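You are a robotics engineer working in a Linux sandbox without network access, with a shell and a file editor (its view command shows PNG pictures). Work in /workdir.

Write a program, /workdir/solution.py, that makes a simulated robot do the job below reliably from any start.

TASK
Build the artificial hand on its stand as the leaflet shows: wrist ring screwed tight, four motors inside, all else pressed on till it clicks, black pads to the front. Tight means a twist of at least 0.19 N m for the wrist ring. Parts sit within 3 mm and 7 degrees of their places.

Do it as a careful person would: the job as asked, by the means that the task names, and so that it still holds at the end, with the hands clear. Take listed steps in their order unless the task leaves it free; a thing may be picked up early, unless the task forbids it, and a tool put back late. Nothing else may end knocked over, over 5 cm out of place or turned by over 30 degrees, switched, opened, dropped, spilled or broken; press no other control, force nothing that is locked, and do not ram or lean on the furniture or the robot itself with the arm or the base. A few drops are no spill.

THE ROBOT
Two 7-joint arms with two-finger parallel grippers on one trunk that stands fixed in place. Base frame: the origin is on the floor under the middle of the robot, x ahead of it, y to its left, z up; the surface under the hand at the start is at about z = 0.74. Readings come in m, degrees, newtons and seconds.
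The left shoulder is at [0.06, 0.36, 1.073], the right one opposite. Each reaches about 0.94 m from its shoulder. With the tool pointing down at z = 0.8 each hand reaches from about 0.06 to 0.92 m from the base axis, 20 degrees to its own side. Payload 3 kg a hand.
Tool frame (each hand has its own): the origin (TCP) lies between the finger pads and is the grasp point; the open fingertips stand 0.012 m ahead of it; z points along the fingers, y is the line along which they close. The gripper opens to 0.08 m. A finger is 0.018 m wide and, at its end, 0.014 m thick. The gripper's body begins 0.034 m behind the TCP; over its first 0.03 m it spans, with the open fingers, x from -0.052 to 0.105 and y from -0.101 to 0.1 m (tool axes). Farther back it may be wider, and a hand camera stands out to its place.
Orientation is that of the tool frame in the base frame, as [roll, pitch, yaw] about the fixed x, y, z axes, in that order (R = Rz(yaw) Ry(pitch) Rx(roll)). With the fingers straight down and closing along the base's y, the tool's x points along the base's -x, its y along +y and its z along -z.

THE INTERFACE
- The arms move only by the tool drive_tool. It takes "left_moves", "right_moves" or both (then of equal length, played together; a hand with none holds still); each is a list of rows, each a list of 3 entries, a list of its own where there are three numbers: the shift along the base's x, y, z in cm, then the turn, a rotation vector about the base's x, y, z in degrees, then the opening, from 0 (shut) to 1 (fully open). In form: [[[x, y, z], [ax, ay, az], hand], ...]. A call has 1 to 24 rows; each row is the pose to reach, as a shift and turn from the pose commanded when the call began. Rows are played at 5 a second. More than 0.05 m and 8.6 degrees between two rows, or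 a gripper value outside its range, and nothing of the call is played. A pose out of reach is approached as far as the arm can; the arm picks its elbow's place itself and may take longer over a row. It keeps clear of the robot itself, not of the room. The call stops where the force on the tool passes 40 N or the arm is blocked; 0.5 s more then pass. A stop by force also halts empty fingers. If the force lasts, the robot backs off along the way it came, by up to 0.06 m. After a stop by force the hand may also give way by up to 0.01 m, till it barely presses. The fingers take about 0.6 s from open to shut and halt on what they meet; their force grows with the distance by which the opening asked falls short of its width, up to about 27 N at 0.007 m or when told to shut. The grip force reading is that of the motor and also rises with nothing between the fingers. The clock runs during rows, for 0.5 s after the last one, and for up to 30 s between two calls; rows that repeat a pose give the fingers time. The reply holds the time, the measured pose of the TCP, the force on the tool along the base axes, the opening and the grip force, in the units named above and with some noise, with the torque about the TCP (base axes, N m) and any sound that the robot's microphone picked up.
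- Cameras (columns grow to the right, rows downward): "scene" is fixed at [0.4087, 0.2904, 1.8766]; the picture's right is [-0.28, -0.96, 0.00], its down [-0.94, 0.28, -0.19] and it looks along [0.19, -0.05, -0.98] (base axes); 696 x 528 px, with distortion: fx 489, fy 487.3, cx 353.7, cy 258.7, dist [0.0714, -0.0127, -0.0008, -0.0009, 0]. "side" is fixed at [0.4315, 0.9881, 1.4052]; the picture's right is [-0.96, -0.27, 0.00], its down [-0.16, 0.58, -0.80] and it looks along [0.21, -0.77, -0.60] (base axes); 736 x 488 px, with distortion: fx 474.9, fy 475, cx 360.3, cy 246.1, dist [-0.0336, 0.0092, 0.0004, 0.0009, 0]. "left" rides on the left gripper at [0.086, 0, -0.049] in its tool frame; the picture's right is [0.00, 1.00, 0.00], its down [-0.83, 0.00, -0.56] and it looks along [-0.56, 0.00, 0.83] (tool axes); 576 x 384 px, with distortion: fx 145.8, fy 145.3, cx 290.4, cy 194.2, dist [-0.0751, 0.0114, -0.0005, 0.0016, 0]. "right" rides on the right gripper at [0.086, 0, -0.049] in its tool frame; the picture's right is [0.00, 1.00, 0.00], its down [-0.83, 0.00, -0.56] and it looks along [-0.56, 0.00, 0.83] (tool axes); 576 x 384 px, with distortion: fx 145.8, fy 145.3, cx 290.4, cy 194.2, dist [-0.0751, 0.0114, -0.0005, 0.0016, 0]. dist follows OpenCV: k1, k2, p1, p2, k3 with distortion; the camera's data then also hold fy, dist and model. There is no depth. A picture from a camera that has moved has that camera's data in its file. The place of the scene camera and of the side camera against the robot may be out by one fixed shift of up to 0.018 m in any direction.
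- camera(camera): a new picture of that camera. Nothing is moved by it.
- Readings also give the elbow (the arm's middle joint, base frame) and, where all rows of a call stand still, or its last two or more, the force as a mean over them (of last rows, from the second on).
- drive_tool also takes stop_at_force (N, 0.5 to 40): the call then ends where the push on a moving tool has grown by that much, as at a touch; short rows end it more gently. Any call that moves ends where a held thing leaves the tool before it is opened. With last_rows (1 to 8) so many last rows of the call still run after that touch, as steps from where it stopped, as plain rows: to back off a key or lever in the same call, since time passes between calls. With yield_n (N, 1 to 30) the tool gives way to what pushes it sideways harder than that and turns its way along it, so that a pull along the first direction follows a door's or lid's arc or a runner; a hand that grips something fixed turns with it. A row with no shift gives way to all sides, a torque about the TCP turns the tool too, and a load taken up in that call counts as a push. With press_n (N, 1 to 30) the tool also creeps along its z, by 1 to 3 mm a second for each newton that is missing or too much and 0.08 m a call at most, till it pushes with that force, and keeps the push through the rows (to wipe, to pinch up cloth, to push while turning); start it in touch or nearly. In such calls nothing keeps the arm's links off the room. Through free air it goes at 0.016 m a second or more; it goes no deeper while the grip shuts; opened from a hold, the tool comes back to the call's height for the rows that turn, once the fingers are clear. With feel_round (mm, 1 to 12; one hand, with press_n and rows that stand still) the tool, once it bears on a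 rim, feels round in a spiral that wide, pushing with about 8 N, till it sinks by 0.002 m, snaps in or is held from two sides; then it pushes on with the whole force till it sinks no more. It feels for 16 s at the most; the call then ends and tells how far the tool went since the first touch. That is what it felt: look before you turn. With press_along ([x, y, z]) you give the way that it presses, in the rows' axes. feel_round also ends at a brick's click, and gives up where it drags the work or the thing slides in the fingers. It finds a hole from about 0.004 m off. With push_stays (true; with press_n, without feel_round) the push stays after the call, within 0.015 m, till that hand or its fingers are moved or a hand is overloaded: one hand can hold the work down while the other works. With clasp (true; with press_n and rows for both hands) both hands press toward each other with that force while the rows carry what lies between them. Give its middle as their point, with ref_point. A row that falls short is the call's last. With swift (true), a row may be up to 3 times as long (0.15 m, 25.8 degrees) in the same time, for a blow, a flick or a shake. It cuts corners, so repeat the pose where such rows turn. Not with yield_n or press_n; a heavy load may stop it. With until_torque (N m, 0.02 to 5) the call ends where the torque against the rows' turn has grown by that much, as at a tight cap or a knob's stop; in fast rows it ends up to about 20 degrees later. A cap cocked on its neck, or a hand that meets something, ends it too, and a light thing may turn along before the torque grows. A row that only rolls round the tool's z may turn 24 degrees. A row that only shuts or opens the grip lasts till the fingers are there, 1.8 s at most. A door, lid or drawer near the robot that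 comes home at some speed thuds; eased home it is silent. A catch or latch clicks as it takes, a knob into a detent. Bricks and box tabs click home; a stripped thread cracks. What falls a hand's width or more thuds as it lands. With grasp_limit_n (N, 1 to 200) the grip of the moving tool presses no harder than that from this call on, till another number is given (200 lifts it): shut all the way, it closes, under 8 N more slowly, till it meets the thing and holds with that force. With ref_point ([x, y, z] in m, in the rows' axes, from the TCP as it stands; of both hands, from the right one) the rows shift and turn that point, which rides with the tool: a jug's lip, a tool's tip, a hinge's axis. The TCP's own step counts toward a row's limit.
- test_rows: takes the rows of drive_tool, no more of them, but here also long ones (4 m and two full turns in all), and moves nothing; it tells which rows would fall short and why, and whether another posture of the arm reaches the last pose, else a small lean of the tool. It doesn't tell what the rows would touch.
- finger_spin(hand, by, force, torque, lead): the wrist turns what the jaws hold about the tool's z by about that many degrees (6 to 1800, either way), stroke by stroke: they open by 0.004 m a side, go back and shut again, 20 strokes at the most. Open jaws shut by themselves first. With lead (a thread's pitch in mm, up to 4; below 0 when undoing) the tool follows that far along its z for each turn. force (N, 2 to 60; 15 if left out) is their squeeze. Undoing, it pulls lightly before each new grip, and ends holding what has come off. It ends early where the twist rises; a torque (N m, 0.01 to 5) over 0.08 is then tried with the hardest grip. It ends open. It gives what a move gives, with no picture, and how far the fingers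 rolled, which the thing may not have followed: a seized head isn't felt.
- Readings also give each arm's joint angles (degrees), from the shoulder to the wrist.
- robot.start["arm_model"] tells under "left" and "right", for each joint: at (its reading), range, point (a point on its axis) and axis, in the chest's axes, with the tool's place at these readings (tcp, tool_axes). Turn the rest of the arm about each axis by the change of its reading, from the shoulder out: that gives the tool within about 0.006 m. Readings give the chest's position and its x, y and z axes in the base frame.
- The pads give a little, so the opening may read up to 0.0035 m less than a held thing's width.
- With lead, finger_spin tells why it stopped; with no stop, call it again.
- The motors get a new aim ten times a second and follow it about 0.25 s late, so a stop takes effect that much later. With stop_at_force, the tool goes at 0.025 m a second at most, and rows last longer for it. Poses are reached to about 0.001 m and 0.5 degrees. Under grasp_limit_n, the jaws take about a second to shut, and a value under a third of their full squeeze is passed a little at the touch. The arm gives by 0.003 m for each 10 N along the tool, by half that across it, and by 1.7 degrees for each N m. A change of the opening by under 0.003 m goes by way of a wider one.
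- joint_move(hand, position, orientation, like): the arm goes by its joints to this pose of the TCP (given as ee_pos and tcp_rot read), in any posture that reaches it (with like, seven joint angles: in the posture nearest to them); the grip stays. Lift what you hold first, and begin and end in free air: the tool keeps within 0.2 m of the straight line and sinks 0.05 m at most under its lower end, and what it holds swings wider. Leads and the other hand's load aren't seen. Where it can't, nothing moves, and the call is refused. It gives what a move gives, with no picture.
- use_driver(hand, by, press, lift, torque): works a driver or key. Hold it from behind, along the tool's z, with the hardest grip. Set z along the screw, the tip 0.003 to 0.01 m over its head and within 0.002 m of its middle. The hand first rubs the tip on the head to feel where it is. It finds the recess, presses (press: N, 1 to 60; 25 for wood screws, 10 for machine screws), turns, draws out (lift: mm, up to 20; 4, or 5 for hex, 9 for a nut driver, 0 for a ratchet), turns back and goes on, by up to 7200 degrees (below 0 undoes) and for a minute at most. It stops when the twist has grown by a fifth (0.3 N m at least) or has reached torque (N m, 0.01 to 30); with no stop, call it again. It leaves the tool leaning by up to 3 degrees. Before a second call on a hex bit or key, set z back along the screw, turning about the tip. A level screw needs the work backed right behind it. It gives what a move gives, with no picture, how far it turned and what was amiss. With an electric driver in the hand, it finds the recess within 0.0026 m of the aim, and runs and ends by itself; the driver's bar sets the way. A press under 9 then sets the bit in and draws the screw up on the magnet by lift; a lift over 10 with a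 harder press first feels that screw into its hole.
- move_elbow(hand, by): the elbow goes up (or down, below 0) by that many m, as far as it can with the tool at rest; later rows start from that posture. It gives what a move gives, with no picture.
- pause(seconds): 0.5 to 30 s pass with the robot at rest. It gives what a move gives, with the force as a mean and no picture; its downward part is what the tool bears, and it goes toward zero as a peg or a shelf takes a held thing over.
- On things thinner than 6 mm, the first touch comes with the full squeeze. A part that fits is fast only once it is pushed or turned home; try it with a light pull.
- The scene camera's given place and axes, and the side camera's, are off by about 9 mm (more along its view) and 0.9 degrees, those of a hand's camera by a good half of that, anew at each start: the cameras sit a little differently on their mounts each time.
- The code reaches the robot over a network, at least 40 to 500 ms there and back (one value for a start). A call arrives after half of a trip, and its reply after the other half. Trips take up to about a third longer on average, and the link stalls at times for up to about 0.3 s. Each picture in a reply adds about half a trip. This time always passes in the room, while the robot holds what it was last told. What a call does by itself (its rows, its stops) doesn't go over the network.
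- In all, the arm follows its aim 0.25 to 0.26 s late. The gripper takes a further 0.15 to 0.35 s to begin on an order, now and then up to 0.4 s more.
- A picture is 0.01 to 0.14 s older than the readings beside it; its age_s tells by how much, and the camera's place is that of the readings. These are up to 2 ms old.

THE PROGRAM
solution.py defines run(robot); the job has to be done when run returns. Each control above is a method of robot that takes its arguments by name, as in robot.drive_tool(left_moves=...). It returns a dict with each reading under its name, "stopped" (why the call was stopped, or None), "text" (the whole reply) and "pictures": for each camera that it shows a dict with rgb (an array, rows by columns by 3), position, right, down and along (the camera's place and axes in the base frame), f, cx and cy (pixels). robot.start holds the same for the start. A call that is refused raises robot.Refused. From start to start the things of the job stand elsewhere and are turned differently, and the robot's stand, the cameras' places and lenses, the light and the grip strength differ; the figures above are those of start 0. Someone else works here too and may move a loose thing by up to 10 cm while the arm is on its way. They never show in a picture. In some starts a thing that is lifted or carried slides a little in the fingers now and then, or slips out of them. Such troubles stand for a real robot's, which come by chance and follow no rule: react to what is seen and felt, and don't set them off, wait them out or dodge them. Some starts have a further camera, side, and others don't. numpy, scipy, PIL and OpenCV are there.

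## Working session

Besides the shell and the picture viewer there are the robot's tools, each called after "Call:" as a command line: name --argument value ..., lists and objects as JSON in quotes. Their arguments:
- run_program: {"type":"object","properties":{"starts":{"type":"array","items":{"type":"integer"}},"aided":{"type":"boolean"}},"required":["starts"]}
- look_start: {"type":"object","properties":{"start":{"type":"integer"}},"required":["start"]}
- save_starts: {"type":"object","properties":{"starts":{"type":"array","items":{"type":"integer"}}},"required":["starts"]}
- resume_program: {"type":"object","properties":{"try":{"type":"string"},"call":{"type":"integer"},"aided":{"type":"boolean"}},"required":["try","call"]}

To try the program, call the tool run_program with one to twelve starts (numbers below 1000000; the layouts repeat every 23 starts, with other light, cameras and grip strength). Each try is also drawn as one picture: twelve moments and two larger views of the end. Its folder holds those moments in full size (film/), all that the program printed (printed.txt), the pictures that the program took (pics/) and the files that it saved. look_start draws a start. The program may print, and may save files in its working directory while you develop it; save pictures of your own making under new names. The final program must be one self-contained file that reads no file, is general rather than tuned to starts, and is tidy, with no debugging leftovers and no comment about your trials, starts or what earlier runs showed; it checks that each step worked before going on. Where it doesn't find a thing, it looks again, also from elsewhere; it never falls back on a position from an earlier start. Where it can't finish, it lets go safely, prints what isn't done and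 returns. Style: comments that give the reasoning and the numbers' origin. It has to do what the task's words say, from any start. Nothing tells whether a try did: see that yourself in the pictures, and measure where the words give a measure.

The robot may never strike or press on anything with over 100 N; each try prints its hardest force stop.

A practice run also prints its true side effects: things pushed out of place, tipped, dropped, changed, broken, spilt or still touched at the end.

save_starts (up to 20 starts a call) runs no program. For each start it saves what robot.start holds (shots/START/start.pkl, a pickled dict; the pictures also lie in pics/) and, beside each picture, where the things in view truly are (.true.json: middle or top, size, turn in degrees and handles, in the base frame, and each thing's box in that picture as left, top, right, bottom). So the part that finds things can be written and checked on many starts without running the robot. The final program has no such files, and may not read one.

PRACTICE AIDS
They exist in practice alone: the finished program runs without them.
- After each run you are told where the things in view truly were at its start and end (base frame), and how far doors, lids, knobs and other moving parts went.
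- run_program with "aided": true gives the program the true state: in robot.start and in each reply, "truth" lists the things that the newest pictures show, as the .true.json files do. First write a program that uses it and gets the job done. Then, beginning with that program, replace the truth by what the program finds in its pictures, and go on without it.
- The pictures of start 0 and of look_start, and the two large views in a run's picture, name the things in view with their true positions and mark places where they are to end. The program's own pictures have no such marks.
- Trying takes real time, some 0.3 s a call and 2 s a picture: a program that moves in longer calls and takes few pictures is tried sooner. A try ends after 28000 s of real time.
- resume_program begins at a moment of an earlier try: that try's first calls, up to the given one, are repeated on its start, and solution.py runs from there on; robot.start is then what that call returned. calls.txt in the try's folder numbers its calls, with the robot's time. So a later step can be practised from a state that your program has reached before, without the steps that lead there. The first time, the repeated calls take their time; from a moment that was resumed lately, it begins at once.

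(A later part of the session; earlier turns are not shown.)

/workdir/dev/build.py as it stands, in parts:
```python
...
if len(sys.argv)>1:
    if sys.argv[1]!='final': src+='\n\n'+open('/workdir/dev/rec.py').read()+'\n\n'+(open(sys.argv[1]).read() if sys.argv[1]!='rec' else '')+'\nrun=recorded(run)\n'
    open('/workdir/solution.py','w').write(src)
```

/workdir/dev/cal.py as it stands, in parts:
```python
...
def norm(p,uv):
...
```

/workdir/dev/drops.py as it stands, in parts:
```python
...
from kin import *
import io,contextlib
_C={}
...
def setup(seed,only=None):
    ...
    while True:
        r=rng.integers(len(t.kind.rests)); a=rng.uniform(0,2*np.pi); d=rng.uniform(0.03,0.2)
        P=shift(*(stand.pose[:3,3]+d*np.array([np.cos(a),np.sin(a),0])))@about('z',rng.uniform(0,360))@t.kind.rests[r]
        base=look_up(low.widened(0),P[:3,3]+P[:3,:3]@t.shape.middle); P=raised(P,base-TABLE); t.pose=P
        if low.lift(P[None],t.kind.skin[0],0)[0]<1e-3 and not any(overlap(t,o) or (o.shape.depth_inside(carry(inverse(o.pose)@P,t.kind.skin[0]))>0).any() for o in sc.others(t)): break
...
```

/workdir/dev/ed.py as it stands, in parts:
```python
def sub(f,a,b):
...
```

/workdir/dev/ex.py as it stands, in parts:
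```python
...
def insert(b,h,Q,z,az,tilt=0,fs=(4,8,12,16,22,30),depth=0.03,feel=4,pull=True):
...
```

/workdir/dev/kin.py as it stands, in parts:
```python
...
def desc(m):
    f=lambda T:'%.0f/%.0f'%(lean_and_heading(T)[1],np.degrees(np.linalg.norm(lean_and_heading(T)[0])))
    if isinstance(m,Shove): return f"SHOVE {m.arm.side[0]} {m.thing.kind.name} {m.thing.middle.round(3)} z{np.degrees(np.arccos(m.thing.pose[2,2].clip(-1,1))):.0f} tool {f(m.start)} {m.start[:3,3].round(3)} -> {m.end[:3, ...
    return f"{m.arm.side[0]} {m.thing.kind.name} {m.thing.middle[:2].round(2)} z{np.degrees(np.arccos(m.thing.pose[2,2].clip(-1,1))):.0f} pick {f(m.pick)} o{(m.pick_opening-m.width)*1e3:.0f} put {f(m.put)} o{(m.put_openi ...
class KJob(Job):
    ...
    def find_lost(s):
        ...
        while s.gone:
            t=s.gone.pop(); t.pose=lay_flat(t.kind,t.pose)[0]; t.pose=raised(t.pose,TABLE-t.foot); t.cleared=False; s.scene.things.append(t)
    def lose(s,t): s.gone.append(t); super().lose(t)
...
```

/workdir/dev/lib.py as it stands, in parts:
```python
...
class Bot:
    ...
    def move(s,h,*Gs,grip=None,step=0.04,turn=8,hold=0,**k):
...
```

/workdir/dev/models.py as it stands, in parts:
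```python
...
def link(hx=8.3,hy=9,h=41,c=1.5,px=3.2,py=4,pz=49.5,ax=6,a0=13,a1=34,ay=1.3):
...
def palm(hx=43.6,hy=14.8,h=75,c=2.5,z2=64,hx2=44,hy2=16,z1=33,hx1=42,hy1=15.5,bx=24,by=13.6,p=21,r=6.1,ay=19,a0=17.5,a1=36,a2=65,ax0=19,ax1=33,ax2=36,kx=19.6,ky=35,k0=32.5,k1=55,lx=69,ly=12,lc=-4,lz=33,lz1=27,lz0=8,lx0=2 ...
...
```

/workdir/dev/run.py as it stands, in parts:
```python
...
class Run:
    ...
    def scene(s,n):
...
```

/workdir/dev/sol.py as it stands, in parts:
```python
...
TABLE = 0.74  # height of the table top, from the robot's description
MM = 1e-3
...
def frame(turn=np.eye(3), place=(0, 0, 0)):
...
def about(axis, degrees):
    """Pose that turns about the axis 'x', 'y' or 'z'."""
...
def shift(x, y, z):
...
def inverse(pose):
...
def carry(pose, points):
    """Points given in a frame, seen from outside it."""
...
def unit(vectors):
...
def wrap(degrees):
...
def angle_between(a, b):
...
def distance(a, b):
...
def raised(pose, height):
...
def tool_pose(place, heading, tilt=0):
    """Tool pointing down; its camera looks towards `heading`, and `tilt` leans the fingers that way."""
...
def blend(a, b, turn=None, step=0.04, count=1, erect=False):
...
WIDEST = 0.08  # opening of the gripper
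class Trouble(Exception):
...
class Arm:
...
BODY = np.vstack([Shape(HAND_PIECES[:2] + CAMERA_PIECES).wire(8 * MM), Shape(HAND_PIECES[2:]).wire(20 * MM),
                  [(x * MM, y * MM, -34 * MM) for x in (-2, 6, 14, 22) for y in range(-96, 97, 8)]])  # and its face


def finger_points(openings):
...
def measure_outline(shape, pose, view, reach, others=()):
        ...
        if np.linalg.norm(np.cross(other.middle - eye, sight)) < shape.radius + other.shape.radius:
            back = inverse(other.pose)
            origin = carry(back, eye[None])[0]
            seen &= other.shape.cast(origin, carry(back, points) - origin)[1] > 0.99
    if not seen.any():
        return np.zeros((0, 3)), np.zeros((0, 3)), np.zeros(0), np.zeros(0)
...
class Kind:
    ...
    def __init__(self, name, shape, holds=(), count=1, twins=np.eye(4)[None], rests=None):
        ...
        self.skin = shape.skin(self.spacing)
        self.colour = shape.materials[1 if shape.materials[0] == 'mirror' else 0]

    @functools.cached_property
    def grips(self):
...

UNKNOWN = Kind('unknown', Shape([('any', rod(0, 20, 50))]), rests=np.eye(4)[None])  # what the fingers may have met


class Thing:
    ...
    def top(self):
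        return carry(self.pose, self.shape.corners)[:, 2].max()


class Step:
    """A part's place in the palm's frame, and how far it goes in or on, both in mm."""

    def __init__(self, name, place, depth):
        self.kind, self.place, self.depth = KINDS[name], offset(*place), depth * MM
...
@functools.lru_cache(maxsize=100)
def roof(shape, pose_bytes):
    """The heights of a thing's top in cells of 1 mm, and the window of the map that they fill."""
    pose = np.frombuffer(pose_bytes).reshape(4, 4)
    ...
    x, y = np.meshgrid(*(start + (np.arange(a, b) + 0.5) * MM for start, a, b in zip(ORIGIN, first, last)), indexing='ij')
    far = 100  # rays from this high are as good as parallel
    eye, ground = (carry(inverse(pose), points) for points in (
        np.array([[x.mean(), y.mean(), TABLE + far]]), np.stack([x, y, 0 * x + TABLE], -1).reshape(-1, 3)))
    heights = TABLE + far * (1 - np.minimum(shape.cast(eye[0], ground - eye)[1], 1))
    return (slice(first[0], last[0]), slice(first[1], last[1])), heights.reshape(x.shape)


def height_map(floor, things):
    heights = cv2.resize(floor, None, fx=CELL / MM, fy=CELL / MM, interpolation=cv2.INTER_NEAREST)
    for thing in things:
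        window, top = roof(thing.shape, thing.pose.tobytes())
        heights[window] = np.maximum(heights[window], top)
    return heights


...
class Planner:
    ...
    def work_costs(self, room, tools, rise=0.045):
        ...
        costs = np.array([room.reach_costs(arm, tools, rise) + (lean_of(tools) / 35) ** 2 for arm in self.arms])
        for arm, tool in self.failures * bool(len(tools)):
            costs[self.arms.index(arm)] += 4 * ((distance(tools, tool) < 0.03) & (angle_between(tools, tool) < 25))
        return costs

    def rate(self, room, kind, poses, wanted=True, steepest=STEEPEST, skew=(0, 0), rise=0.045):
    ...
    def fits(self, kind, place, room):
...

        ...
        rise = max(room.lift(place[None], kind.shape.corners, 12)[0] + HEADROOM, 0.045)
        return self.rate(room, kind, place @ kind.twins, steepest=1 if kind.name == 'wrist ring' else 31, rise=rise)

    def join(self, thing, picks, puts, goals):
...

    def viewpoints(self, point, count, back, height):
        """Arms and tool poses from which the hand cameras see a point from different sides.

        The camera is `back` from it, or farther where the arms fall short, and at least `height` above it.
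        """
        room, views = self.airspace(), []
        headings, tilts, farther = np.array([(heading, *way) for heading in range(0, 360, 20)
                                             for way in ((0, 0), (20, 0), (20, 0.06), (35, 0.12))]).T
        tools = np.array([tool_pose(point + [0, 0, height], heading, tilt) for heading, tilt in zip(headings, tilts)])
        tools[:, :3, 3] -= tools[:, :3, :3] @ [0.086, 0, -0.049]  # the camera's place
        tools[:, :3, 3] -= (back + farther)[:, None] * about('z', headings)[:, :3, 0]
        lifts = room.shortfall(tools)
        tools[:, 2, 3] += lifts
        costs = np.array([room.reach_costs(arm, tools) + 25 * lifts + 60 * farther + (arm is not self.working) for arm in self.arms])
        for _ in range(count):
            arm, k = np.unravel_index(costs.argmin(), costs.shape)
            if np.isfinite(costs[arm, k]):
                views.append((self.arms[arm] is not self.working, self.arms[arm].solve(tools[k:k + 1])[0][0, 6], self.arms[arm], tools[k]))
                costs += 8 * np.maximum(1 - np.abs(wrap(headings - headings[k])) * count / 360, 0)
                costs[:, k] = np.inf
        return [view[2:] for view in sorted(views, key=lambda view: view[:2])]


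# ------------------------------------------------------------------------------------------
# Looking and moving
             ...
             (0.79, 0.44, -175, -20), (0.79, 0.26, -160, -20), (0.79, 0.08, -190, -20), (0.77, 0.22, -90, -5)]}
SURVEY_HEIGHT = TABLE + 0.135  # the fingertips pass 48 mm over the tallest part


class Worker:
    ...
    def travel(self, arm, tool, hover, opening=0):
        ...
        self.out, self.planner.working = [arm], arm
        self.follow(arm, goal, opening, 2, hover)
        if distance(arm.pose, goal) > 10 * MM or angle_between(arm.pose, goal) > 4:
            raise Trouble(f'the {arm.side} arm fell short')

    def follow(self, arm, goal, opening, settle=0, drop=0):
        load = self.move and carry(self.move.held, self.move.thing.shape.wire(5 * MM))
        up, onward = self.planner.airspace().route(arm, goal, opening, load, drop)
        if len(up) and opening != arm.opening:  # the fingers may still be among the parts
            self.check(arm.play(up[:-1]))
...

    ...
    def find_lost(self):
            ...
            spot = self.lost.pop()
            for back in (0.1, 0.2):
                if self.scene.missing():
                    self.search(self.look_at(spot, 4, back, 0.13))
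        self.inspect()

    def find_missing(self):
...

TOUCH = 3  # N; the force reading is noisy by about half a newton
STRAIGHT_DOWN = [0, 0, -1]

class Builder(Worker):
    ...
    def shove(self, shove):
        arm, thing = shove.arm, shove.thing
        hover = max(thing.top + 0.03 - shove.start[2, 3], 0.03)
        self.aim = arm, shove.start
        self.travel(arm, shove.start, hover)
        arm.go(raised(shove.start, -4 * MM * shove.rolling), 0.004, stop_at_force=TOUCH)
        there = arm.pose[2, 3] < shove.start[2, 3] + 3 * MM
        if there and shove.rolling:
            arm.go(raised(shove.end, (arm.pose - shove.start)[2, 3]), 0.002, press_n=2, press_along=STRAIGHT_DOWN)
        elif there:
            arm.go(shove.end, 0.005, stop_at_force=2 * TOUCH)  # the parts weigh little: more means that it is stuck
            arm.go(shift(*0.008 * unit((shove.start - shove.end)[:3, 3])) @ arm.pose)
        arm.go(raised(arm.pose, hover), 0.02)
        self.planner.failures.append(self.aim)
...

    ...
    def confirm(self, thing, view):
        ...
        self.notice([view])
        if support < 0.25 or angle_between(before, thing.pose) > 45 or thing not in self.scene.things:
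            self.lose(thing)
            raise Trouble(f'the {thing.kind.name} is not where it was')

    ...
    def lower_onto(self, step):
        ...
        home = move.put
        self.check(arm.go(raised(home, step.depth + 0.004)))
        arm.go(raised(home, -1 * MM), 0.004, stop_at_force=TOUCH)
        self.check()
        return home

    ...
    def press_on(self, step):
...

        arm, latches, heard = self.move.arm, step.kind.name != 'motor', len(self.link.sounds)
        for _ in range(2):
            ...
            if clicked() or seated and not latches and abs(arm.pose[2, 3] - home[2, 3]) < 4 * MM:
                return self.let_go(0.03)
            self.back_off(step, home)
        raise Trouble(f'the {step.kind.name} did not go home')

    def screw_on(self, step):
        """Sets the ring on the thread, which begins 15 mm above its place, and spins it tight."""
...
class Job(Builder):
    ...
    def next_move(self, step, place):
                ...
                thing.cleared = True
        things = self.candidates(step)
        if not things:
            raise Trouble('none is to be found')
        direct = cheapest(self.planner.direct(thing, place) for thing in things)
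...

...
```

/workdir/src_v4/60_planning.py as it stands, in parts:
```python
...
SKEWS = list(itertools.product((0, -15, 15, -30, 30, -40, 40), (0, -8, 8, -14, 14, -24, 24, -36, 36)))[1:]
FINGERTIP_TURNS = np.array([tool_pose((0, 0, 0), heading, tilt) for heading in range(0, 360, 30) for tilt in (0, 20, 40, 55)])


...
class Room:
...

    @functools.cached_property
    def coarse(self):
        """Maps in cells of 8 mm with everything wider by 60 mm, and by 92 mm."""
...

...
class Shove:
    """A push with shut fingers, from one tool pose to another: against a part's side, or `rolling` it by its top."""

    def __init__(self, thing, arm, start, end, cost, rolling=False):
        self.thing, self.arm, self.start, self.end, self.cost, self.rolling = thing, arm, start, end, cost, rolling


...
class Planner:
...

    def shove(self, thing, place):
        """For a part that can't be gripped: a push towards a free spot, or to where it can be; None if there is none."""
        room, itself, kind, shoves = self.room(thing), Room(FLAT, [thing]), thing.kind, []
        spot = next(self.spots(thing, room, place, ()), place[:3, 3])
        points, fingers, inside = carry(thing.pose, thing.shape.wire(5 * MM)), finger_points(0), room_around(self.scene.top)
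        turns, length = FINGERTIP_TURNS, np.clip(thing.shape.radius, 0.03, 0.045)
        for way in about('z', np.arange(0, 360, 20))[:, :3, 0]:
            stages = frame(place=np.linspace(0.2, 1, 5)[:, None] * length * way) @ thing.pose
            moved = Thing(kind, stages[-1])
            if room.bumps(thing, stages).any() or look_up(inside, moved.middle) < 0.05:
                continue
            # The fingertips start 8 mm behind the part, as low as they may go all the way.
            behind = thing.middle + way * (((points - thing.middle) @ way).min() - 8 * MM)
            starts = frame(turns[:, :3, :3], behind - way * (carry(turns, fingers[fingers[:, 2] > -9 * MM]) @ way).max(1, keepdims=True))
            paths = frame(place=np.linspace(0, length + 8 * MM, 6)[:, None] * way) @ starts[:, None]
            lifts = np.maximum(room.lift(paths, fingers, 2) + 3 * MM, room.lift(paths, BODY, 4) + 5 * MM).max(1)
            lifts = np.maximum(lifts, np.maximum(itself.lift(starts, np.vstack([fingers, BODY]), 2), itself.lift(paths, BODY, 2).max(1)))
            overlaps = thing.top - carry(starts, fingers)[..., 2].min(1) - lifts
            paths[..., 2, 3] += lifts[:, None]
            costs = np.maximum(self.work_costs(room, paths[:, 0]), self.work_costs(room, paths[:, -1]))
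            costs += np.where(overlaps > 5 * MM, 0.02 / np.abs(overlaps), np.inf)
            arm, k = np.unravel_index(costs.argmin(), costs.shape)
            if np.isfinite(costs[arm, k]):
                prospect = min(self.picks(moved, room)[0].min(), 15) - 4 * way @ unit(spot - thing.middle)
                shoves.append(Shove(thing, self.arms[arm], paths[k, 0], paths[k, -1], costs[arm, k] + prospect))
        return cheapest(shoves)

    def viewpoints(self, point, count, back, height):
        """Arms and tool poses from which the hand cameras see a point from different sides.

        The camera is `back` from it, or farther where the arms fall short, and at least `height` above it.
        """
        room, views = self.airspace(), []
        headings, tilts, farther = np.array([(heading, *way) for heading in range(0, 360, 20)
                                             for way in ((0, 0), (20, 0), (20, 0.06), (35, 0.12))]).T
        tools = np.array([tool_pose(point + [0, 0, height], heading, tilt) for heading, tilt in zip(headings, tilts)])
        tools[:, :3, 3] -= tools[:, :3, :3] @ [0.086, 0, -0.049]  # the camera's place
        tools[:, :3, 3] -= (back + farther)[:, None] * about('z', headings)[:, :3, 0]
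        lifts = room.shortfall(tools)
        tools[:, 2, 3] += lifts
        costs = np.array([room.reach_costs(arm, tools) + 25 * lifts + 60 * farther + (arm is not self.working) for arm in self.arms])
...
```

```bash
cd /workdir/dev; cat > e.py <<'EOF'
from ed import sub
# --- undersides
sub(55,'''def roof(shape, pose_bytes):
    """The heights of a thing's top in cells of 1 mm, and the window of the map that they fill."""''','''def relief(shape, pose_bytes, side):
    """The window of the map that a thing fills, in cells of 1 mm, and the heights of its top (side 1) or underside (-1)."""''')
sub(55,'''    far = 100  # rays from this high are as good as parallel''','''    far = 100 * side  # rays from this far are as good as parallel''')
sub(55,'''(1 - np.minimum(shape.cast(eye[0], ground - eye)[1], 1))''','''(1 - shape.cast(eye[0], ground - eye)[1])''')
sub(55,'''def height_map(floor, things):
    heights = cv2.resize(floor, None, fx=CELL / MM, fy=CELL / MM, interpolation=cv2.INTER_NEAREST)
    for thing in things:
        window, top = roof(thing.shape, thing.pose.tobytes())
        heights[window] = np.maximum(heights[window], top)
    return heights''','''def height_map(floor, things, side=1):
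    heights = cv2.resize(floor, None, fx=CELL / MM, fy=CELL / MM, interpolation=cv2.INTER_NEAREST)
    for thing in things:
        window, face = relief(thing.shape, thing.pose.tobytes(), side)
        heights[window] = side * np.maximum(side * heights[window], side * face)
    return heights''')
sub(30,'''                  [(x * MM, y * MM, -34 * MM) for x in (-2, 6, 14, 22) for y in range(-96, 97, 8)]])  # and its face
''','''                  [(x * MM, y * MM, -34 * MM) for x in (-2, 6, 14, 22) for y in range(-96, 97, 8)]])  # and its face
BODY_SKIN = np.vstack([BODY, Shape(HAND_PIECES + CAMERA_PIECES).skin(8 * MM)[0]])
''')
sub(45,'''        return carry(self.pose, self.shape.corners)[:, 2].max()
''','''        return carry(self.pose, self.shape.corners)[:, 2].max()

    def hides(self, eye, points):
        back = inverse(self.pose)
        origin = carry(back, eye[None])[0]
        return self.shape.cast(origin, carry(back, points) - origin)[1] < 0.99
''')
sub(40,'''            back = inverse(other.pose)
            origin = carry(back, eye[None])[0]
            seen &= other.shape.cast(origin, carry(back, points) - origin)[1] > 0.99
''','''            seen &= ~other.hides(eye, points)
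''')
sub(60,'''FINGERTIP_TURNS = np.array([tool_pose((0, 0, 0), heading, tilt) for heading in range(0, 360, 30) for tilt in (0, 20, 40, 55)])
''','''FINGERTIP_TURNS = np.array([tool_pose((0, 0, 0), heading, tilt) for heading in range(0, 360, 20)
                            for tilt in (0, 20, 32, 45, 55, -25, -45, -58)])
''')
sub(60,'''@functools.cache
def landings(kind):''','''class Underpass(Room):
    """The room with the built hand as a ceiling, under which the fingers can reach in from the side."""

    def __init__(self, floor, things):
        over = [thing for thing in things if thing.built and thing.kind.name != 'wrist ring']
        super().__init__(floor, [thing for thing in things if thing not in over])
        self.ceiling = cv2.erode(height_map(FLAT + 1, over, -1), cv2.getStructuringElement(cv2.MORPH_ELLIPSE, (9, 9)))

    def fits_under(self, tools, opening):
        """Whether the hand stays 4 mm clear of the ceiling at each tool pose."""
        points = carry(tools.astype(np.float32), np.vstack([BODY_SKIN, finger_points(opening)]).astype(np.float32))
        return (points[..., 2] < look_up(self.ceiling, points) - 4 * MM).all(-1)


@functools.cache
def landings(kind):''')
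sub(60,'''    """A push with shut fingers, from one tool pose to another: against a part's side, or `rolling` it by its top."""

    def __init__(self, thing, arm, start, end, cost, rolling=False):
        self.thing, self.arm, self.start, self.end, self.cost, self.rolling = thing, arm, start, end, cost, rolling
''','''    """A push with the fingertips, from one tool pose to another: against a part's side, or `rolling` it by its top.

    `out` is the level way from these poses to where the hand can come down and rise.
    """

    def __init__(self, thing, arm, start, end, cost, opening=0, out=np.zeros(3), rolling=False):
        self.thing, self.arm, self.start, self.end, self.cost = thing, arm, start, end, cost
        self.opening, self.out, self.rolling = opening, out, rolling
''')
s=open('/workdir/src/60_planning.py').read()
a=s.index('    def shove(self, thing, place):'); b=s.index('    def viewpoints(')
s=s[:a]+'''    def shove(self, thing, place):
        """For a part that can't be gripped: a push towards a free spot, or to where it can be; None if there is none.

        Under the built hand only one finger of the open hand reaches it, with the camera passing beside the palm.
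        """
        room, itself, under = self.room(thing), Room(FLAT, [thing]), Underpass(self.scene.floor, self.scene.others(thing))
        spot, inside = next(self.spots(thing, room, place, ()), place[:3, 3]), room_around(self.scene.top)
        length, options = np.clip(thing.shape.radius, 0.03, 0.045), []
        for way in about('z', np.arange(0, 360, 20))[:, :3, 0]:
            stages = frame(place=np.linspace(0.2, 1, 5)[:, None] * length * way) @ thing.pose
            moved = Thing(thing.kind, stages[-1])
            if under.bumps(thing, stages).any() or look_up(inside, moved.middle) < 0.05:
                continue
            prospect = min(self.picks(moved, room)[0].min(), 15) - 4 * way @ unit(spot - thing.middle)
            for opening, side in ((0, 0), (WIDEST, 1), (WIDEST, -1)):
                paths, overlaps = self.strokes(thing, under, itself, length * way, opening, side)
                costs = np.maximum(self.work_costs(room, paths[:, 0]), self.work_costs(room, paths[:, -1]))
                costs += 0.02 / overlaps + prospect + abs(side)
                options += [(costs[arm, k], self.arms[arm], paths[k], opening) for arm, k in np.argwhere(np.isfinite(costs))]
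        for cost, arm, path, opening in sorted(options, key=lambda option: option[0]):
            hand = np.vstack([BODY, finger_points(opening)])
            for out in np.arange(0, 0.1, 0.012)[:, None] * unit(-path[0, :3, 2] * [1, 1, 0]):
                tools = shift(*out) @ path
                if max(under.lift(tools, hand, 2).max(), itself.lift(tools[0], hand, 1)) > 0 or not under.fits_under(tools, opening).all():
                    break
                if room.admits(raised(tools, -2 * MM), opening).all() and room.lift(tools, BODY, 4).max() < 0:
                    if np.isfinite(room.reach_costs(arm, tools[[0, -1]])).all():
                        return Shove(thing, arm, path[0], path[-1], cost, opening, out)
                    break
        return None

    def strokes(self, thing, under, itself, stroke, opening, side):
        """Paths of the tool on which the fingertip on one `side`, or both, push a part; and how far down its side they reach.

        The fingertip starts 8 mm behind the part, as low as it may go all the way.
        """
        way, fingers = unit(stroke), finger_points(opening)
        tips = carry(FINGERTIP_TURNS, fingers[(fingers[:, 2] > -9 * MM) & (side * fingers[:, 1] >= 0)])
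        lowest = tips[..., 2] < tips[..., 2].min(1, keepdims=True) + 8 * MM
        centres = (tips * lowest[..., None]).sum(1) / lowest.sum(1, keepdims=True)
        rear = ((carry(thing.pose, thing.shape.corners) - thing.middle) @ way).min() - 8 * MM
        places = thing.middle - centres + way * (rear - ((tips - centres[:, None]) @ way).max(1, keepdims=True))
        paths = frame(place=np.linspace(0, 1, 6)[:, None] * (stroke + 8 * MM * way)) @ frame(FINGERTIP_TURNS[:, :3, :3], places)[:, None]
        lifts = np.max([under.lift(paths, fingers, 2).max(1) + 3 * MM, under.lift(paths, BODY, 4).max(1) + 5 * MM,
                        itself.lift(paths[:, 0], fingers, 2), itself.lift(paths, BODY, 2).max(1)], 0)
        paths[..., 2, 3] += lifts[:, None]
        overlaps = thing.top - paths[:, 0, 2, 3] - tips[..., 2].min(1)
        good = overlaps > 5 * MM
        good[good] = under.fits_under(paths[good], opening).all(1)
        return paths[good], overlaps[good]

'''+s[b:]
open('/workdir/src/60_planning.py','w').write(s)
sub(70,'''        hover = max(thing.top + 0.03 - shove.start[2, 3], 0.03)
        self.aim = arm, shove.start
        self.travel(arm, shove.start, hover)
        arm.go(raised(shove.start, -4 * MM * shove.rolling), 0.004, stop_at_force=TOUCH)
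        there = arm.pose[2, 3] < shove.start[2, 3] + 3 * MM
        if there and shove.rolling:
            arm.go(raised(shove.end, (arm.pose - shove.start)[2, 3]), 0.002, press_n=2, press_along=STRAIGHT_DOWN)
        elif there:
            arm.go(shove.end, 0.005, stop_at_force=2 * TOUCH)  # the parts weigh little: more means that it is stuck
            arm.go(shift(*0.008 * unit((shove.start - shove.end)[:3, 3])) @ arm.pose)
''','''        entry, hover = shift(*shove.out) @ shove.start, max(thing.top + 0.03 - shove.start[2, 3], 0.03)
        self.aim = arm, shove.start
        self.travel(arm, entry, hover, shove.opening)
        arm.go(raised(entry, -4 * MM * shove.rolling), 0.004, stop_at_force=TOUCH)
        down = arm.pose[2, 3] < entry[2, 3] + 3 * MM
        if down and shove.rolling:
            arm.go(raised(shove.end, (arm.pose - shove.start)[2, 3]), 0.002, press_n=2, press_along=STRAIGHT_DOWN)
        elif down and shove.out.any() and arm.go(shove.start, 0.004, stop_at_force=TOUCH)['stopped']:
            arm.go(entry, 0.01)
        elif down:
            arm.go(shove.end, 0.004, stop_at_force=TOUCH + 1)  # the parts weigh little: more means that it is stuck
            arm.go(shift(*0.008 * unit((shove.start - shove.end)[:3, 3])) @ arm.pose)
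            arm.go(shift(*shove.out) @ arm.pose, 0.01)
''')
EOF
python e.py; python build.py
sed -i 's/d=rng.uniform(0.03,0.2)/d=rng.uniform(0.03,float(os.environ.get("DMAX",0.2)))/; s/^import io,contextlib/import io,contextlib,os/' drops.py
python - <<'EOF'
import re
s=open('/workdir/dev/kin.py').read()
s=s.replace("-> {m.end[:3,3].round(3)} c{m.cost:.1f}\"","-> {m.end[:3,3].round(3)} o{m.opening*1e3:.0f} out {(m.out*1e3).round()} c{m.cost:.1f}\"")
s=s.replace("t.pose=raised(t.pose,TABLE-t.foot); t.cleared","t.pose=raised(t.pose,TABLE-t.foot+0.012*(np.linalg.norm((t.middle-s.origin[:3,3])[:2])<0.0595)); t.cleared")
open('/workdir/dev/kin.py','w').write(s)
s=open('/workdir/dev/rec.py').read()
s=s.replace("-> {m.end[:3,3].round(3)} c{m.cost:.1f}\"","-> {m.end[:3,3].round(3)} o{m.opening*1e3:.0f} out {(m.out*1e3).round()} c{m.cost:.1f}\"")
open('/workdir/dev/rec.py','w').write(s)
EOF
export OMP_NUM_THREADS=1; (DMAX=0.06 timeout 500 python drops.py 1 0 6 "finger link" > k1.log 2>&1 &) ; DMAX=0.06 timeout 500 python drops.py 1 10 16 fingertip; cat k1.log
```

```text
FAIL 10 L17 fingertip k17 rest3 d0.046 at [0.855 0.152] rel [ 9. 45.] moves 0 shoves 0 skews 0 cpu 22 {'fingertip: no way to grip it was found'}
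ok   11 L2 fingertip k14 rest3 d0.041 at [0.731 0.132] rel [ 28. -30.] moves 4 shoves 3 skews 0 cpu 14 
     l fingertip [0.59 0.19] z0 pick -124/0 o12 put 0/0 o12 tcp[-0. -2. 30.] w18 c1.1
     l fingertip [ 0.74 -0.12] z0 pick -46/13 o20 put -91/13 o16 tcp[-2. -4. 34.] w19 c5.4
     l fingertip [ 0.71 -0.19] z0 pick 139/22 o20 put -88/22 o16 tcp[ 3. -4. 33.] w19 c5.6
     SHOVE l fingertip [0.731 0.132 0.761] z81 tool -140/58 [0.718 0.13  0.769] -> [0.699 0.163 0.769] o80 out [-28. -23.   0.] c18.1
     SHOVE l fingertip [0.716 0.158 0.761] z81 tool -140/58 [0.703 0.156 0.769] -> [0.684 0.189 0.769] o80 out [-9. -8.  0.] c10.1
     SHOVE l fingertip [0.701 0.184 0.749] z81 tool -20/32 [0.691 0.137 0.768] -> [0.698 0.174 0.768] o0 out [-0.  0.  0.] c7.5
     l fingertip [0.71 0.21] z81 pick 94/41 o12 put -75/40 o12 tcp[ 0.  8. 35.] w18 c7.4 -> [0.63 0.15] z0
     l fingertip [0.63 0.15] z0 pick 15/9 o20 put -90/9 o16 tcp[ 0. -2. 25.] w19 c2.9
FAIL 12 L9 fingertip k15 rest3 d0.050 at [0.773 0.112] rel [48. 13.] moves 1 shoves 1 skews 0 cpu 27 {'fingertip: no way to grip it was found'}
     l fingertip [0.59 0.22] z0 pick 28/22 o20 put -88/22 o20 tcp[ 4. -4. 36.] w19 c3.4
     l fingertip [ 0.72 -0.11] z0 pick 166/22 o20 put -88/22 o20 tcp[ 4. -4. 36.] w19 c3.0
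     SHOVE l fingertip [0.773 0.112 0.761] z81 tool -140/58 [0.769 0.047 0.769] -> [0.798 0.071 0.769] o80 out [-46. -39.   0.] c25.6
ok   13 L19 fingertip k17 rest3 d0.044 at [0.736 0.123] rel [ 37. -24.] moves 2 shoves 1 skews 0 cpu 6 
     SHOVE r fingertip [0.736 0.123 0.761] z81 tool -100/58 [0.723 0.1   0.769] -> [0.694 0.124 0.769] o80 out [-10. -59.   0.] c6.4
     r fingertip [0.71 0.14] z81 pick -6/31 o12 put 135/50 o12 tcp[ 0.  5. 30.] w18 c6.9 -> [0.63 0.11] z0
     l fingertip [0.63 0.11] z0 pick 45/10 o20 put -90/10 o16 tcp[-0. -2. 25.] w19 c3.5
ok   14 L2 fingertip k17 rest3 d0.056 at [0.744 0.107] rel [ 53. -17.] moves 13 shoves 4 skews 0 cpu 34 {'fingertip: the left arm has no way there'}
     SHOVE l fingertip [0.744 0.107 0.761] z81 tool -100/45 [0.721 0.072 0.767] -> [0.702 0.105 0.767] o80 out [ -6. -35.   0.] c19.2
     SHOVE l fingertip [0.729 0.133 0.761] z81 tool -140/58 [0.717 0.131 0.769] -> [0.698 0.164 0.769] o80 out [-28. -23.   0.] c5.3
     l fingertip [0.71 0.16] z81 pick -39/41 o12 put 105/40 o12 tcp[ 0.  8. 35.] w18 c8.1 -> [0.63 0.13] z0
     l fingertip [0.71 0.16] z81 pick -39/41 o12 put 105/40 o12 tcp[ 0.  8. 35.] w18 c12.1 -> [0.63 0.13] z0
     l fingertip [0.71 0.16] z81 pick -39/41 o12 put 105/40 o12 tcp[ 0.  8. 35.] w18 c16.1 -> [0.63 0.13] z0
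     l fingertip [0.71 0.16] z81 pick -39/41 o12 put 105/40 o12 tcp[ 0.  8. 35.] w18 c20.1 -> [0.63 0.13] z0
     l fingertip [0.71 0.16] z81 pick -39/41 o12 put 105/40 o12 tcp[ 0.  8. 35.] w18 c24.1 -> [0.63 0.13] z0
     l fingertip [0.71 0.16] z81 pick -39/41 o12 put 105/40 o12 tcp[ 0.  8. 35.] w18 c28.1 -> [0.63 0.13] z0
     l fingertip [0.71 0.16] z81 pick -39/41 o12 put 105/40 o12 tcp[ 0.  8. 35.] w18 c32.1 -> [0.63 0.13] z0
     l fingertip [0.71 0.16] z81 pick -39/41 o12 put 105/40 o12 tcp[ 0.  8. 35.] w18 c36.1 -> [0.63 0.13] z0
     SHOVE r fingertip [0.714 0.159 0.761] z81 tool 180/58 [0.726 0.138 0.769] -> [0.707 0.105 0.769] o80 out [-12.   0.   0.] c4.9
     SHOVE r fingertip [0.699 0.133 0.749] z81 tool 60/32 [0.68  0.116 0.765] -> [0.661 0.149 0.765] o80 out [-12. -21.   0.] c3.0
     l fingertip [0.68 0.16] z81 pick -39/31 o12 put 105/50 o12 tcp[ 0. 10. 34.] w18 c8.2 -> [0.63 0.15] z0
     l fingertip [0.63 0.15] z0 pick 15/9 o20 put -90/9 o16 tcp[ 0. -2. 25.] w19 c2.9
FAIL 15 L22 fingertip k16 rest3 d0.053 at [0.813 0.152] rel [ 8. 53.] moves 0 shoves 0 skews 0 cpu 26 {'fingertip: no way to grip it was found'}
     l fingertip [0.59 0.17] z0 pick -28/13 o20 put 89/13 o16 tcp[ 0. -2. 25.] w19 c4.1
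FAIL 0 L19 finger link k12 rest5 d0.059 at [0.799 0.115] rel [45. 39.] moves 1 shoves 0 skews 0 cpu 39 {'finger link: no way to grip it was found'}
     l finger link [0.84 0.67] z0 pick -22/20 o12 put -135/20 o12 tcp[ 0.  3. 35.] w18 c5.6 -> [0.77 0.29] z0
     l finger link [0.77 0.29] z0 pick -45/5 o12 put -90/5 o8 tcp[-0. -1. 27.] w20 c2.7
FAIL 1 L7 finger link k12 rest5 d0.059 at [0.78  0.105] rel [55. 20.] moves 0 shoves 0 skews 0 cpu 45 {'finger link: no way to grip it was found'}
     l finger link [0.86 0.43] z0 pick 36/5 o12 put -90/5 o8 tcp[-0. -1. 27.] w20 c4.5
ok   2 L17 finger link k11 rest5 d0.059 at [0.764 0.123] rel [ 37. -46.] moves 3 shoves 0 skews 0 cpu 6 
```

```bash
cd /workdir/dev; sed -i 's/P=raised(P,base-TABLE); t.pose=P/P=raised(P,base-TABLE+3e-4); t.pose=P/' drops.py; cat > t.py <<'EOF'
from drops import *
j,R,t,ks,tag=setup(11,'fingertip'); sc=j.scene
sc.things=[x for x in sc.things if not x.loose]; S=sc.of_kind('stand')[0].pose; print(S[:3,3],sc.things[0].pose[:3,3])
room=j.planner.room(); under=Underpass(sc.floor,sc.things)
T=np.array([tool_pose((0,0,0),h,tl)@about('z',roll) for h in range(0,360,15) for tl in (0,15,25,33,45,52,58,63,-25,-40,-50,-58,-63) for roll in eval(sys.argv[1])])
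xs=np.arange(-130,131,10); ys=np.arange(-70,111,10)
for y in ys[::-1]:
    line=''
    for x in xs:
        p=carry(S,np.array([[x,y,0.]])*MM)[0]; r=np.hypot(x,y)
        if r<22: line+=' #'; continue
        best=' .'
        for opening,side in((0,0),(WIDEST,1),(WIDEST,-1)):
            f=finger_points(opening); tips=carry(T,f[(f[:,2]>-9*MM)&(side*f[:,1]>=0)]); low=tips[...,2]<tips[...,2].min(1,keepdims=True)+8*MM
            c=(tips*low[...,None]).sum(1)/low.sum(1,keepdims=True); P=frame(T[:,:3,:3],p-c)
            P[:,2,3]+=np.maximum(under.lift(P,f,2)+3*MM,under.lift(P,BODY,4)+5*MM)
            ok=(P[:,2,3]+tips[...,2].min(1)<TABLE+(12*(r<60)+13)*MM)&np.any([a.stretch(P)<FULL_STRETCH for a in j.arms],0); P=P[ok]
            P=P[under.fits_under(P,opening)] if len(P) else P
            if len(P) and np.isfinite(j.planner.work_costs(room,P,rise=0)).any(): best=' o' if opening else ' s'; break
        line+=best
    print('%4d'%y,line,flush=True)
EOF
export OMP_NUM_THREADS=1; (python t.py "(0,-12,12)" > k1.log &) ; time python t.py "(0,)"; sleep 60; cat k1.log
```

```text
[0.7601 0.1602 0.74  ] [0.9448 0.1149 0.74  ]
 110  s s s s s s s s o . . . . . . . . . . . . . . . . o o
 100  s s s s s s s s s s . . . . . . . . . . . . . o o o o
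  90  s s s s s s s s s s . . . . . . . . . . . . o o o o o
  80  s s s s s s s s s s s s . . . . . . . . . . o o o o o
  70  s s s s s s s s s s s . . . . . . . . . . . o s o s s
  60  s s s s s s s s s s . . . . . . . . . . . . s s s s s
  50  s s s s s s s s s . s . . . . . . . . . s s s s s s s
  40  s s s s s s s s o s s . . . . . . . . . s s s s s s s
  30  s s s s s s s s s o o o . . . . . . . . s s s s s s s
  20  s s s s s s s o s o . . . # . . . . . . o o s s s s s
  10  s s s s s s s o s o . . # # # . . . o . o o o s s s s
   0  s s s s s s s o o o . # # # # # . o o . o o o s s s s
 -10  s s s s s s s o o o . . # # # . . o o . o o o s s s s
 -20  s s s s s s s o s o o . . # . . o o o o o o s s s s s
 -30  s s s s s s s s s s s o . . . o s s s o s s s s s s s
 -40  s s s s s s s s s s s s s s s s s s o s s s s s s s s
 -50  s s s s s s s s s s s s s s s s s s s s s s s s s s s
 -60  s s s s s s s s s s s s s s s s s s s s s s s s s s s
 -70  s s s s s s s s s s s s s s s s s s s s s s s s s s s
[0.7601 0.1602 0.74  ] [0.9448 0.1149 0.74  ]
 110  s s s s s s s s s s s . . . . . . . . . . . . . . o o
 100  s s s s s s s s s s s . . . . . . . . . . . . o o o o
  90  s s s s s s s s s s s o . . . . . . . . . . o o o s s
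  80  s s s s s s s s s s s s s . . . . . . . . . o s s s s
  70  s s s s s s s s s s s o o . . . . . . . . s s s s s s
  60  s s s s s s s s s s s . . . . . . . . s s s s s s s s
  50  s s s s s s s s s s s o . . . . . . . . s s s s s s s
  40  s s s s s s s s s s s o . . . . . . . o s s s s s s s
  30  s s s s s s s s s s s o . . . . . . o o s s s s s s s
  20  s s s s s s s s s s o . . # . . . o o . s s s s s s s
  10  s s s s s s s s s o . . # # # . . o o . s s s s s s s
   0  s s s s s s s o s o . # # # # # . o o . o o s s s s s
 -10  s s s s s s s s s o . . # # # . . o o . o o s s s s s
 -20  s s s s s s s s s s s . . # . . s s s s s s s s s s s
 -30  s s s s s s s s s s s o . . . s s s s s s s s s s s s
 -40  s s s s s s s s s s s s s s s s s s s s s s s s s s s
 -50  s s s s s s s s s s s s s s s s s s s s s s s s s s s
 -60  s s s s s s s s s s s s s s s s s s s s s s s s s s s
 -70  s s s s s s s s s s s s s s s s s s s s s s s s s s s
real	0m12.910s
user	0m12.597s
sys	0m0.117s
```

```bash
cd /workdir/dev; export OMP_NUM_THREADS=1; cp sol.py /tmp/sol_old.py; (python kin.py 2 0 6 15 21 > kA.log 2>&1 &); sleep 3; cat > e.py <<'EOF'
from ed import sub
sub(60,'''FINGERTIP_TURNS = np.array([tool_pose((0, 0, 0), heading, tilt) for heading in range(0, 360, 20)
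                            for tilt in (0, 20, 32, 45, 55, -25, -45, -58)])
''','''FINGERTIP_TURNS = np.array([tool_pose((0, 0, 0), heading, tilt) @ about('z', roll) for heading in range(0, 360, 20)
                            for tilt in (0, 20, 32, 45, 55, -25, -45, -58) for roll in ((0, -13, 13) if tilt else (0,))])
''')
sub(60,'''        way, fingers = unit(stroke), finger_points(opening)
        tips = carry(FINGERTIP_TURNS, fingers[(fingers[:, 2] > -9 * MM) & (side * fingers[:, 1] >= 0)])
''','''        way, fingers, turns = unit(stroke), finger_points(opening), FINGERTIP_TURNS
        turns = turns[np.any([arm.stretch(shift(*thing.middle) @ turns) < FULL_STRETCH + 0.04 for arm in self.arms], 0)]
        tips = carry(turns, fingers[(fingers[:, 2] > -9 * MM) & (side * fingers[:, 1] >= 0)])
''')
sub(60,'''frame(FINGERTIP_TURNS[:, :3, :3], places)[:, None]''','''frame(turns[:, :3, :3], places)[:, None]''')
sub(60,'''        for arm, tool in self.failures * bool(len(tools)):
            costs[self.arms.index(arm)] += 4 * ((distance(tools, tool) < 0.03) & (angle_between(tools, tool) < 25))
        return costs
''','''        alike = np.zeros(costs.shape)
        for arm, tool in self.failures * bool(len(tools)):
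            alike[self.arms.index(arm)] += (distance(tools, tool) < 0.03) & (angle_between(tools, tool) < 25)
        return costs + 4 * alike ** 2
''')
sub(60,'''        return self.rate(room, kind, place @ kind.twins, steepest=1 if kind.name == 'wrist ring' else 31, rise=rise)
''','''        costs, openings = self.rate(room, kind, place @ kind.twins, steepest=1 if kind.name == 'wrist ring' else 31, rise=rise)
        twin, grip = np.nonzero(np.isfinite(costs).any(0) & kind.latches)
        tools = place @ kind.twins[twin] @ kind.grips.poses[grip]
        # The part may sit 3 mm deeper between the fingers than planned, and they must not land before it clicks.
        lifts = [room.lift(tools, finger_points(gap), 1) for gap in (openings[twin, grip], kind.grips.widths[grip])]
        costs[:, twin, grip] += 2 * (np.maximum(*lifts) > -5 * MM)
        return costs, openings
''')
sub(45,'''        self.colour = shape.materials[1 if shape.materials[0] == 'mirror' else 0]
''','''        self.colour = shape.materials[1 if shape.materials[0] == 'mirror' else 0]
        self.latches = name not in ('wrist ring', 'motor')
''')
s=open('/workdir/src/60_planning.py').read()
a=s.index('    def viewpoints(')
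s=s[:a]+'''    def viewpoints(self, point, count, back, height):
        """Arms and tool poses from which the hand cameras see a point from different sides.

        The camera is `back` from it and `height` above it, or as near to that as the room and the arms allow.
        """
        room, views, camera = self.airspace(), [], np.array([0.086, 0, -0.049])
        headings, tilts, farther = np.array(list(itertools.product(range(0, 360, 20), (0, 20, 35), (0, 0.03, 0.06, 0.12)))).T
        tools = np.array([tool_pose(point + [0, 0, height], heading, tilt) for heading, tilt in zip(headings, tilts)])
        tools[:, :3, 3] -= tools[:, :3, :3] @ camera + (back + farther)[:, None] * about('z', headings)[:, :3, 0]
        tools[:, 2, 3] += room.shortfall(tools)
        hand, probes = Shape(finger_pieces(WIDEST) + HAND_PIECES[:1]), point + 0.02 * about('z', np.arange(0, 360, 45))[:, :3, 0]
        eyes, built = carry(tools, camera[None])[:, 0], [thing for thing in self.scene.things if thing.built]
        hidden = [np.any([thing.hides(eye, probes) for thing in built + [Thing(Kind.solid(hand), tool)]], 0).mean()
                  for eye, tool in zip(eyes, tools)]
        costs = 50 * np.linalg.norm(eyes - point, axis=1) + 8 * np.array(hidden)
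        costs = np.array([costs + room.reach_costs(arm, tools) + (arm is not self.working) for arm in self.arms])
        for _ in range(count):
            arm, k = np.unravel_index(costs.argmin(), costs.shape)
            if np.isfinite(costs[arm, k]):
                views.append((self.arms[arm] is not self.working, self.arms[arm].solve(tools[k:k + 1])[0][0, 6], self.arms[arm], tools[k]))
                costs += 8 * np.maximum(1 - np.abs(wrap(headings - headings[k])) * count / 360, 0)
                costs[:, headings == headings[k]] = np.inf
        return [view[2:] for view in sorted(views, key=lambda view: view[:2])]
'''
s=s.replace("hand, probes = Shape(finger_pieces(WIDEST) + HAND_PIECES[:1]), point + 0.02","probes = point + 0.02").replace("Thing(Kind.solid(hand), tool)","Thing(OPEN_HAND, tool)")
open('/workdir/src/60_planning.py','w').write(s)
sub(45,'''UNKNOWN = Kind('unknown', Shape([('any', rod(0, 20, 50))]), rests=np.eye(4)[None])  # what the fingers may have met
''','''UNKNOWN = Kind('unknown', Shape([('any', rod(0, 20, 50))]), rests=np.eye(4)[None])  # what the fingers may have met
OPEN_HAND = Kind('hand', Shape(finger_pieces(WIDEST) + HAND_PIECES[:1]), rests=np.eye(4)[None])  # as its camera sees it
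''')
sub(70,'''        self.follow(arm, goal, opening, 2, hover)
        if distance''','''        # After a long way the arm may be 2 mm off. Where that is too much it stops higher up, and feels its way down.
        points = np.vstack([BODY, finger_points(arm.width), self.load()] if self.move else [BODY, finger_points(opening)])
        spare = max(self.planner.room().lift(goal, points, 5) + 3 * MM, 0)
        above = raised(goal, spare)
        self.follow(arm, above, opening, 2, hover + spare)
        if spare:
            self.check(arm.play(np.concatenate([[above], blend(above, goal, step=0.005)]), stop_at_force=TOUCH + 1))
        if distance''')
sub(70,'''    def follow(self, arm, goal, opening, settle=0, drop=0):
        load = self.move and carry(self.move.held, self.move.thing.shape.wire(5 * MM))
        up, onward = self.planner.airspace().route(arm, goal, opening, load, drop)
''','''    def load(self):
        """Points of the part in the hand, in the tool frame."""
        return self.move and carry(self.move.held, self.move.thing.shape.wire(5 * MM))

    def follow(self, arm, goal, opening, settle=0, drop=0):
        up, onward = self.planner.airspace().route(arm, goal, opening, self.load(), drop)
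''')
sub(70,'''TOUCH = 3  # N; the force reading is noisy by about half a newton
''','')
sub(70,'''SURVEY_HEIGHT = TABLE + 0.135  # the fingertips pass 48 mm over the tallest part
''','''SURVEY_HEIGHT = TABLE + 0.135  # the fingertips pass 48 mm over the tallest part
TOUCH = 3  # N; the force reading is noisy by about half a newton
''')
sub(70,'''        self.check(arm.go(raised(home, step.depth + 0.004)))
        arm.go(raised(home, -1 * MM), 0.004, stop_at_force=TOUCH)
        self.check()
''','''        for height in (step.depth + 0.004, -1 * MM):  # the second leg starts with the arm's error taken out
            arm.go(raised(home, height), 0.004, stop_at_force=TOUCH)
            self.check()
''')
sub(70,'''        arm, latches, heard = self.move.arm, step.kind.name != 'motor', len(self.link.sounds)''','''        arm, latches, heard = self.move.arm, step.kind.latches, len(self.link.sounds)''')
sub(70,'''                return self.let_go(0.03)
            self.back_off''','''                self.let_go(0.03)
                if clicked() and self.link.sounds[-1] == 'pop':
                    raise Trouble(f'the {step.kind.name} has come loose again')
                return
            self.back_off''')
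sub(70,'''        if support < 0.25 or angle_between(before, thing.pose) > 45 or thing not in self.scene.things:
''','''        mistaken = any(other.built and overlap(thing, other) for other in self.scene.of_kind(thing.kind.name))
        if support < 0.25 or mistaken or angle_between(before, thing.pose) > 45 or thing not in self.scene.things:
''')
sub(70,'''        things = self.candidates(step)
        if not things:''','''        things = self.candidates(step)
        things = [thing for thing in things if overlap(thing, Thing(step.kind, place))] or things  # one may sit there loosely
        if not things:''')
sub(70,'''            for back in (0.1, 0.2):
                if self.scene.missing():
                    self.search(self.look_at(spot, 4, back, 0.13))
        self.inspect()
''','''            looks = [(spot, 4, 0.1, 0.13), (spot, 4, 0.2, 0.13)]
            for stand in self.scene.of_kind('stand'):
                if np.linalg.norm(spot - stand.middle) < 0.16:  # only from low down does its plate show under the palm
                    looks.insert(1, (stand.pose[:3, 3] + [0, 0, 0.02], 5, 0.15, 0.03))
            for look in looks:
                if self.scene.missing():
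                    self.search(self.look_at(*look))
        self.inspect()
''')
EOF
python e.py; python build.py; python kin.py 2 0 6 15 21 > kB.log 2>&1; sleep 5; diff kA.log kB.log
```

```text
1c1
< 0 done 18 stagings 4 worst 7.9 robot s 525 calls 256 cpu 29 top 1.02 jm 3
---
> 0 done 18 stagings 4 worst 9.9 robot s 544 calls 263 cpu 30 top 1.02 jm 4
4c4
<     l knuckle bar [0.88 0.09] z0 pick -54/20 o12 put -90/20 o12 tcp[25. -1. 21.] w32 c10.0 -> [0.83 0.25] z0
---
>     l knuckle bar [0.88 0.09] z0 pick -54/30 o8 put -0/30 o12 tcp[ 6. -1. 20.] w32 c10.3 -> [ 0.71 -0.01] z0
11c11
<     l knuckle bar [0.83 0.25] z0 pick 90/10 o12 put -90/10 o12 tcp[ 1. -1. 15.] w32 c1.4
---
>     l knuckle bar [ 0.71 -0.01] z0 pick 180/20 o12 put -90/20 o12 tcp[ 3. -1. 18.] w32 c1.7
15c15
<     l finger link [0.6  0.53] z0 pick -94/0 o12 put 0/0 o12 tcp[ 0.  0. 27.] w18 c0.5
---
>     l finger link [0.6  0.53] z0 pick -94/0 o12 put 0/0 o12 tcp[-0. -0. 30.] w18 c0.5
19,21c19,21
<     r fingertip [ 0.73 -0.09] z0 pick 75/20 o12 put -180/20 o12 tcp[-0. -4. 30.] w18 c1.8
<     r fingertip [ 0.69 -0.33] z0 pick -40/22 o20 put 92/22 o16 tcp[-0. -2. 25.] w19 c3.8
<     r fingertip [ 0.82 -0.13] z0 pick -36/22 o20 put 92/22 o14 tcp[-0. -2. 25.] w19 c7.9
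---
>     l fingertip [ 0.73 -0.09] z0 pick 166/13 o20 put -89/13 o20 tcp[-0. -2. 25.] w19 c1.9
>     r fingertip [ 0.69 -0.33] z0 pick -40/22 o20 put 92/22 o16 tcp[-0. -2. 25.] w19 c4.3
>     r fingertip [ 0.82 -0.13] z0 pick -36/22 o20 put 92/22 o14 tcp[-0. -2. 25.] w19 c9.9
24c24
< 6 done 18 stagings 7 worst 7.2 robot s 610 calls 288 cpu 35 top 1.02 jm 5
---
> 6 done 18 stagings 7 worst 8.4 robot s 616 calls 294 cpu 35 top 1.02 jm 4
34,35c34,35
<     r battery [ 0.74 -0.23] z0 pick -12/0 o12 put 45/0 o12 tcp[-0.  0. 35.] w13 c7.7 -> [0.67 0.05] z0
<     l battery [0.67 0.05] z0 pick -45/10 o12 put -180/10 o6 tcp[ 0. -1. 47.] w32 c7.2
---
>     r battery [ 0.74 -0.23] z0 pick -12/0 o12 put 45/0 o12 tcp[-0.  0. 35.] w13 c8.8 -> [0.67 0.05] z0
>     l battery [0.67 0.05] z0 pick -45/10 o12 put 0/10 o6 tcp[ 0. -0. 53.] w32 c8.4
38c38
<     l finger link [0.77 0.27] z0 pick 8/10 o12 put -180/10 o12 tcp[-0. -1. 30.] w18 c1.3
---
>     l finger link [0.77 0.27] z0 pick 8/10 o12 put -180/10 o12 tcp[-0. -1. 33.] w18 c1.4
50c50
< 15 done 18 stagings 2 worst 6.5 robot s 458 calls 229 cpu 25 top 1.03 jm 0
---
> 15 done 18 stagings 2 worst 6.5 robot s 477 calls 237 cpu 26 top 1.03 jm 0
62c62
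<     l finger link [0.7 0.5] z0 pick -60/0 o12 put 0/0 o12 tcp[ 0.  0. 27.] w18 c0.5
---
>     l finger link [0.7 0.5] z0 pick -60/0 o12 put 0/0 o12 tcp[-0. -0. 30.] w18 c0.5
66c66
<     l fingertip [0.64 0.15] z0 pick 13/0 o12 put 0/0 o12 tcp[-0. -2. 27.] w18 c0.6
---
>     l fingertip [0.64 0.15] z0 pick 13/0 o12 put 0/0 o12 tcp[-0. -2. 30.] w18 c0.6
71c71
< 21 done 18 stagings 4 worst 3.5 robot s 515 calls 250 cpu 24 top 1.02 jm 2
---
> 21 done 18 stagings 4 worst 3.5 robot s 535 calls 258 cpu 25 top 1.02 jm 2
78c78
<     l knuckle bar [0.68 0.08] z0 pick -126/30 o12 put -90/30 o12 tcp[ 4. -1. 17.] w32 c2.5
---
>     l knuckle bar [0.68 0.08] z0 pick -126/30 o12 put -90/30 o12 tcp[ 6. -1. 20.] w32 c2.9
83c83
<     l finger link [0.64 0.63] z0 pick 1/0 o12 put 0/0 o12 tcp[ 0.  0. 27.] w18 c0.9
---
>     l finger link [0.64 0.63] z0 pick 1/0 o12 put 0/0 o12 tcp[-0. -0. 30.] w18 c1.0
```

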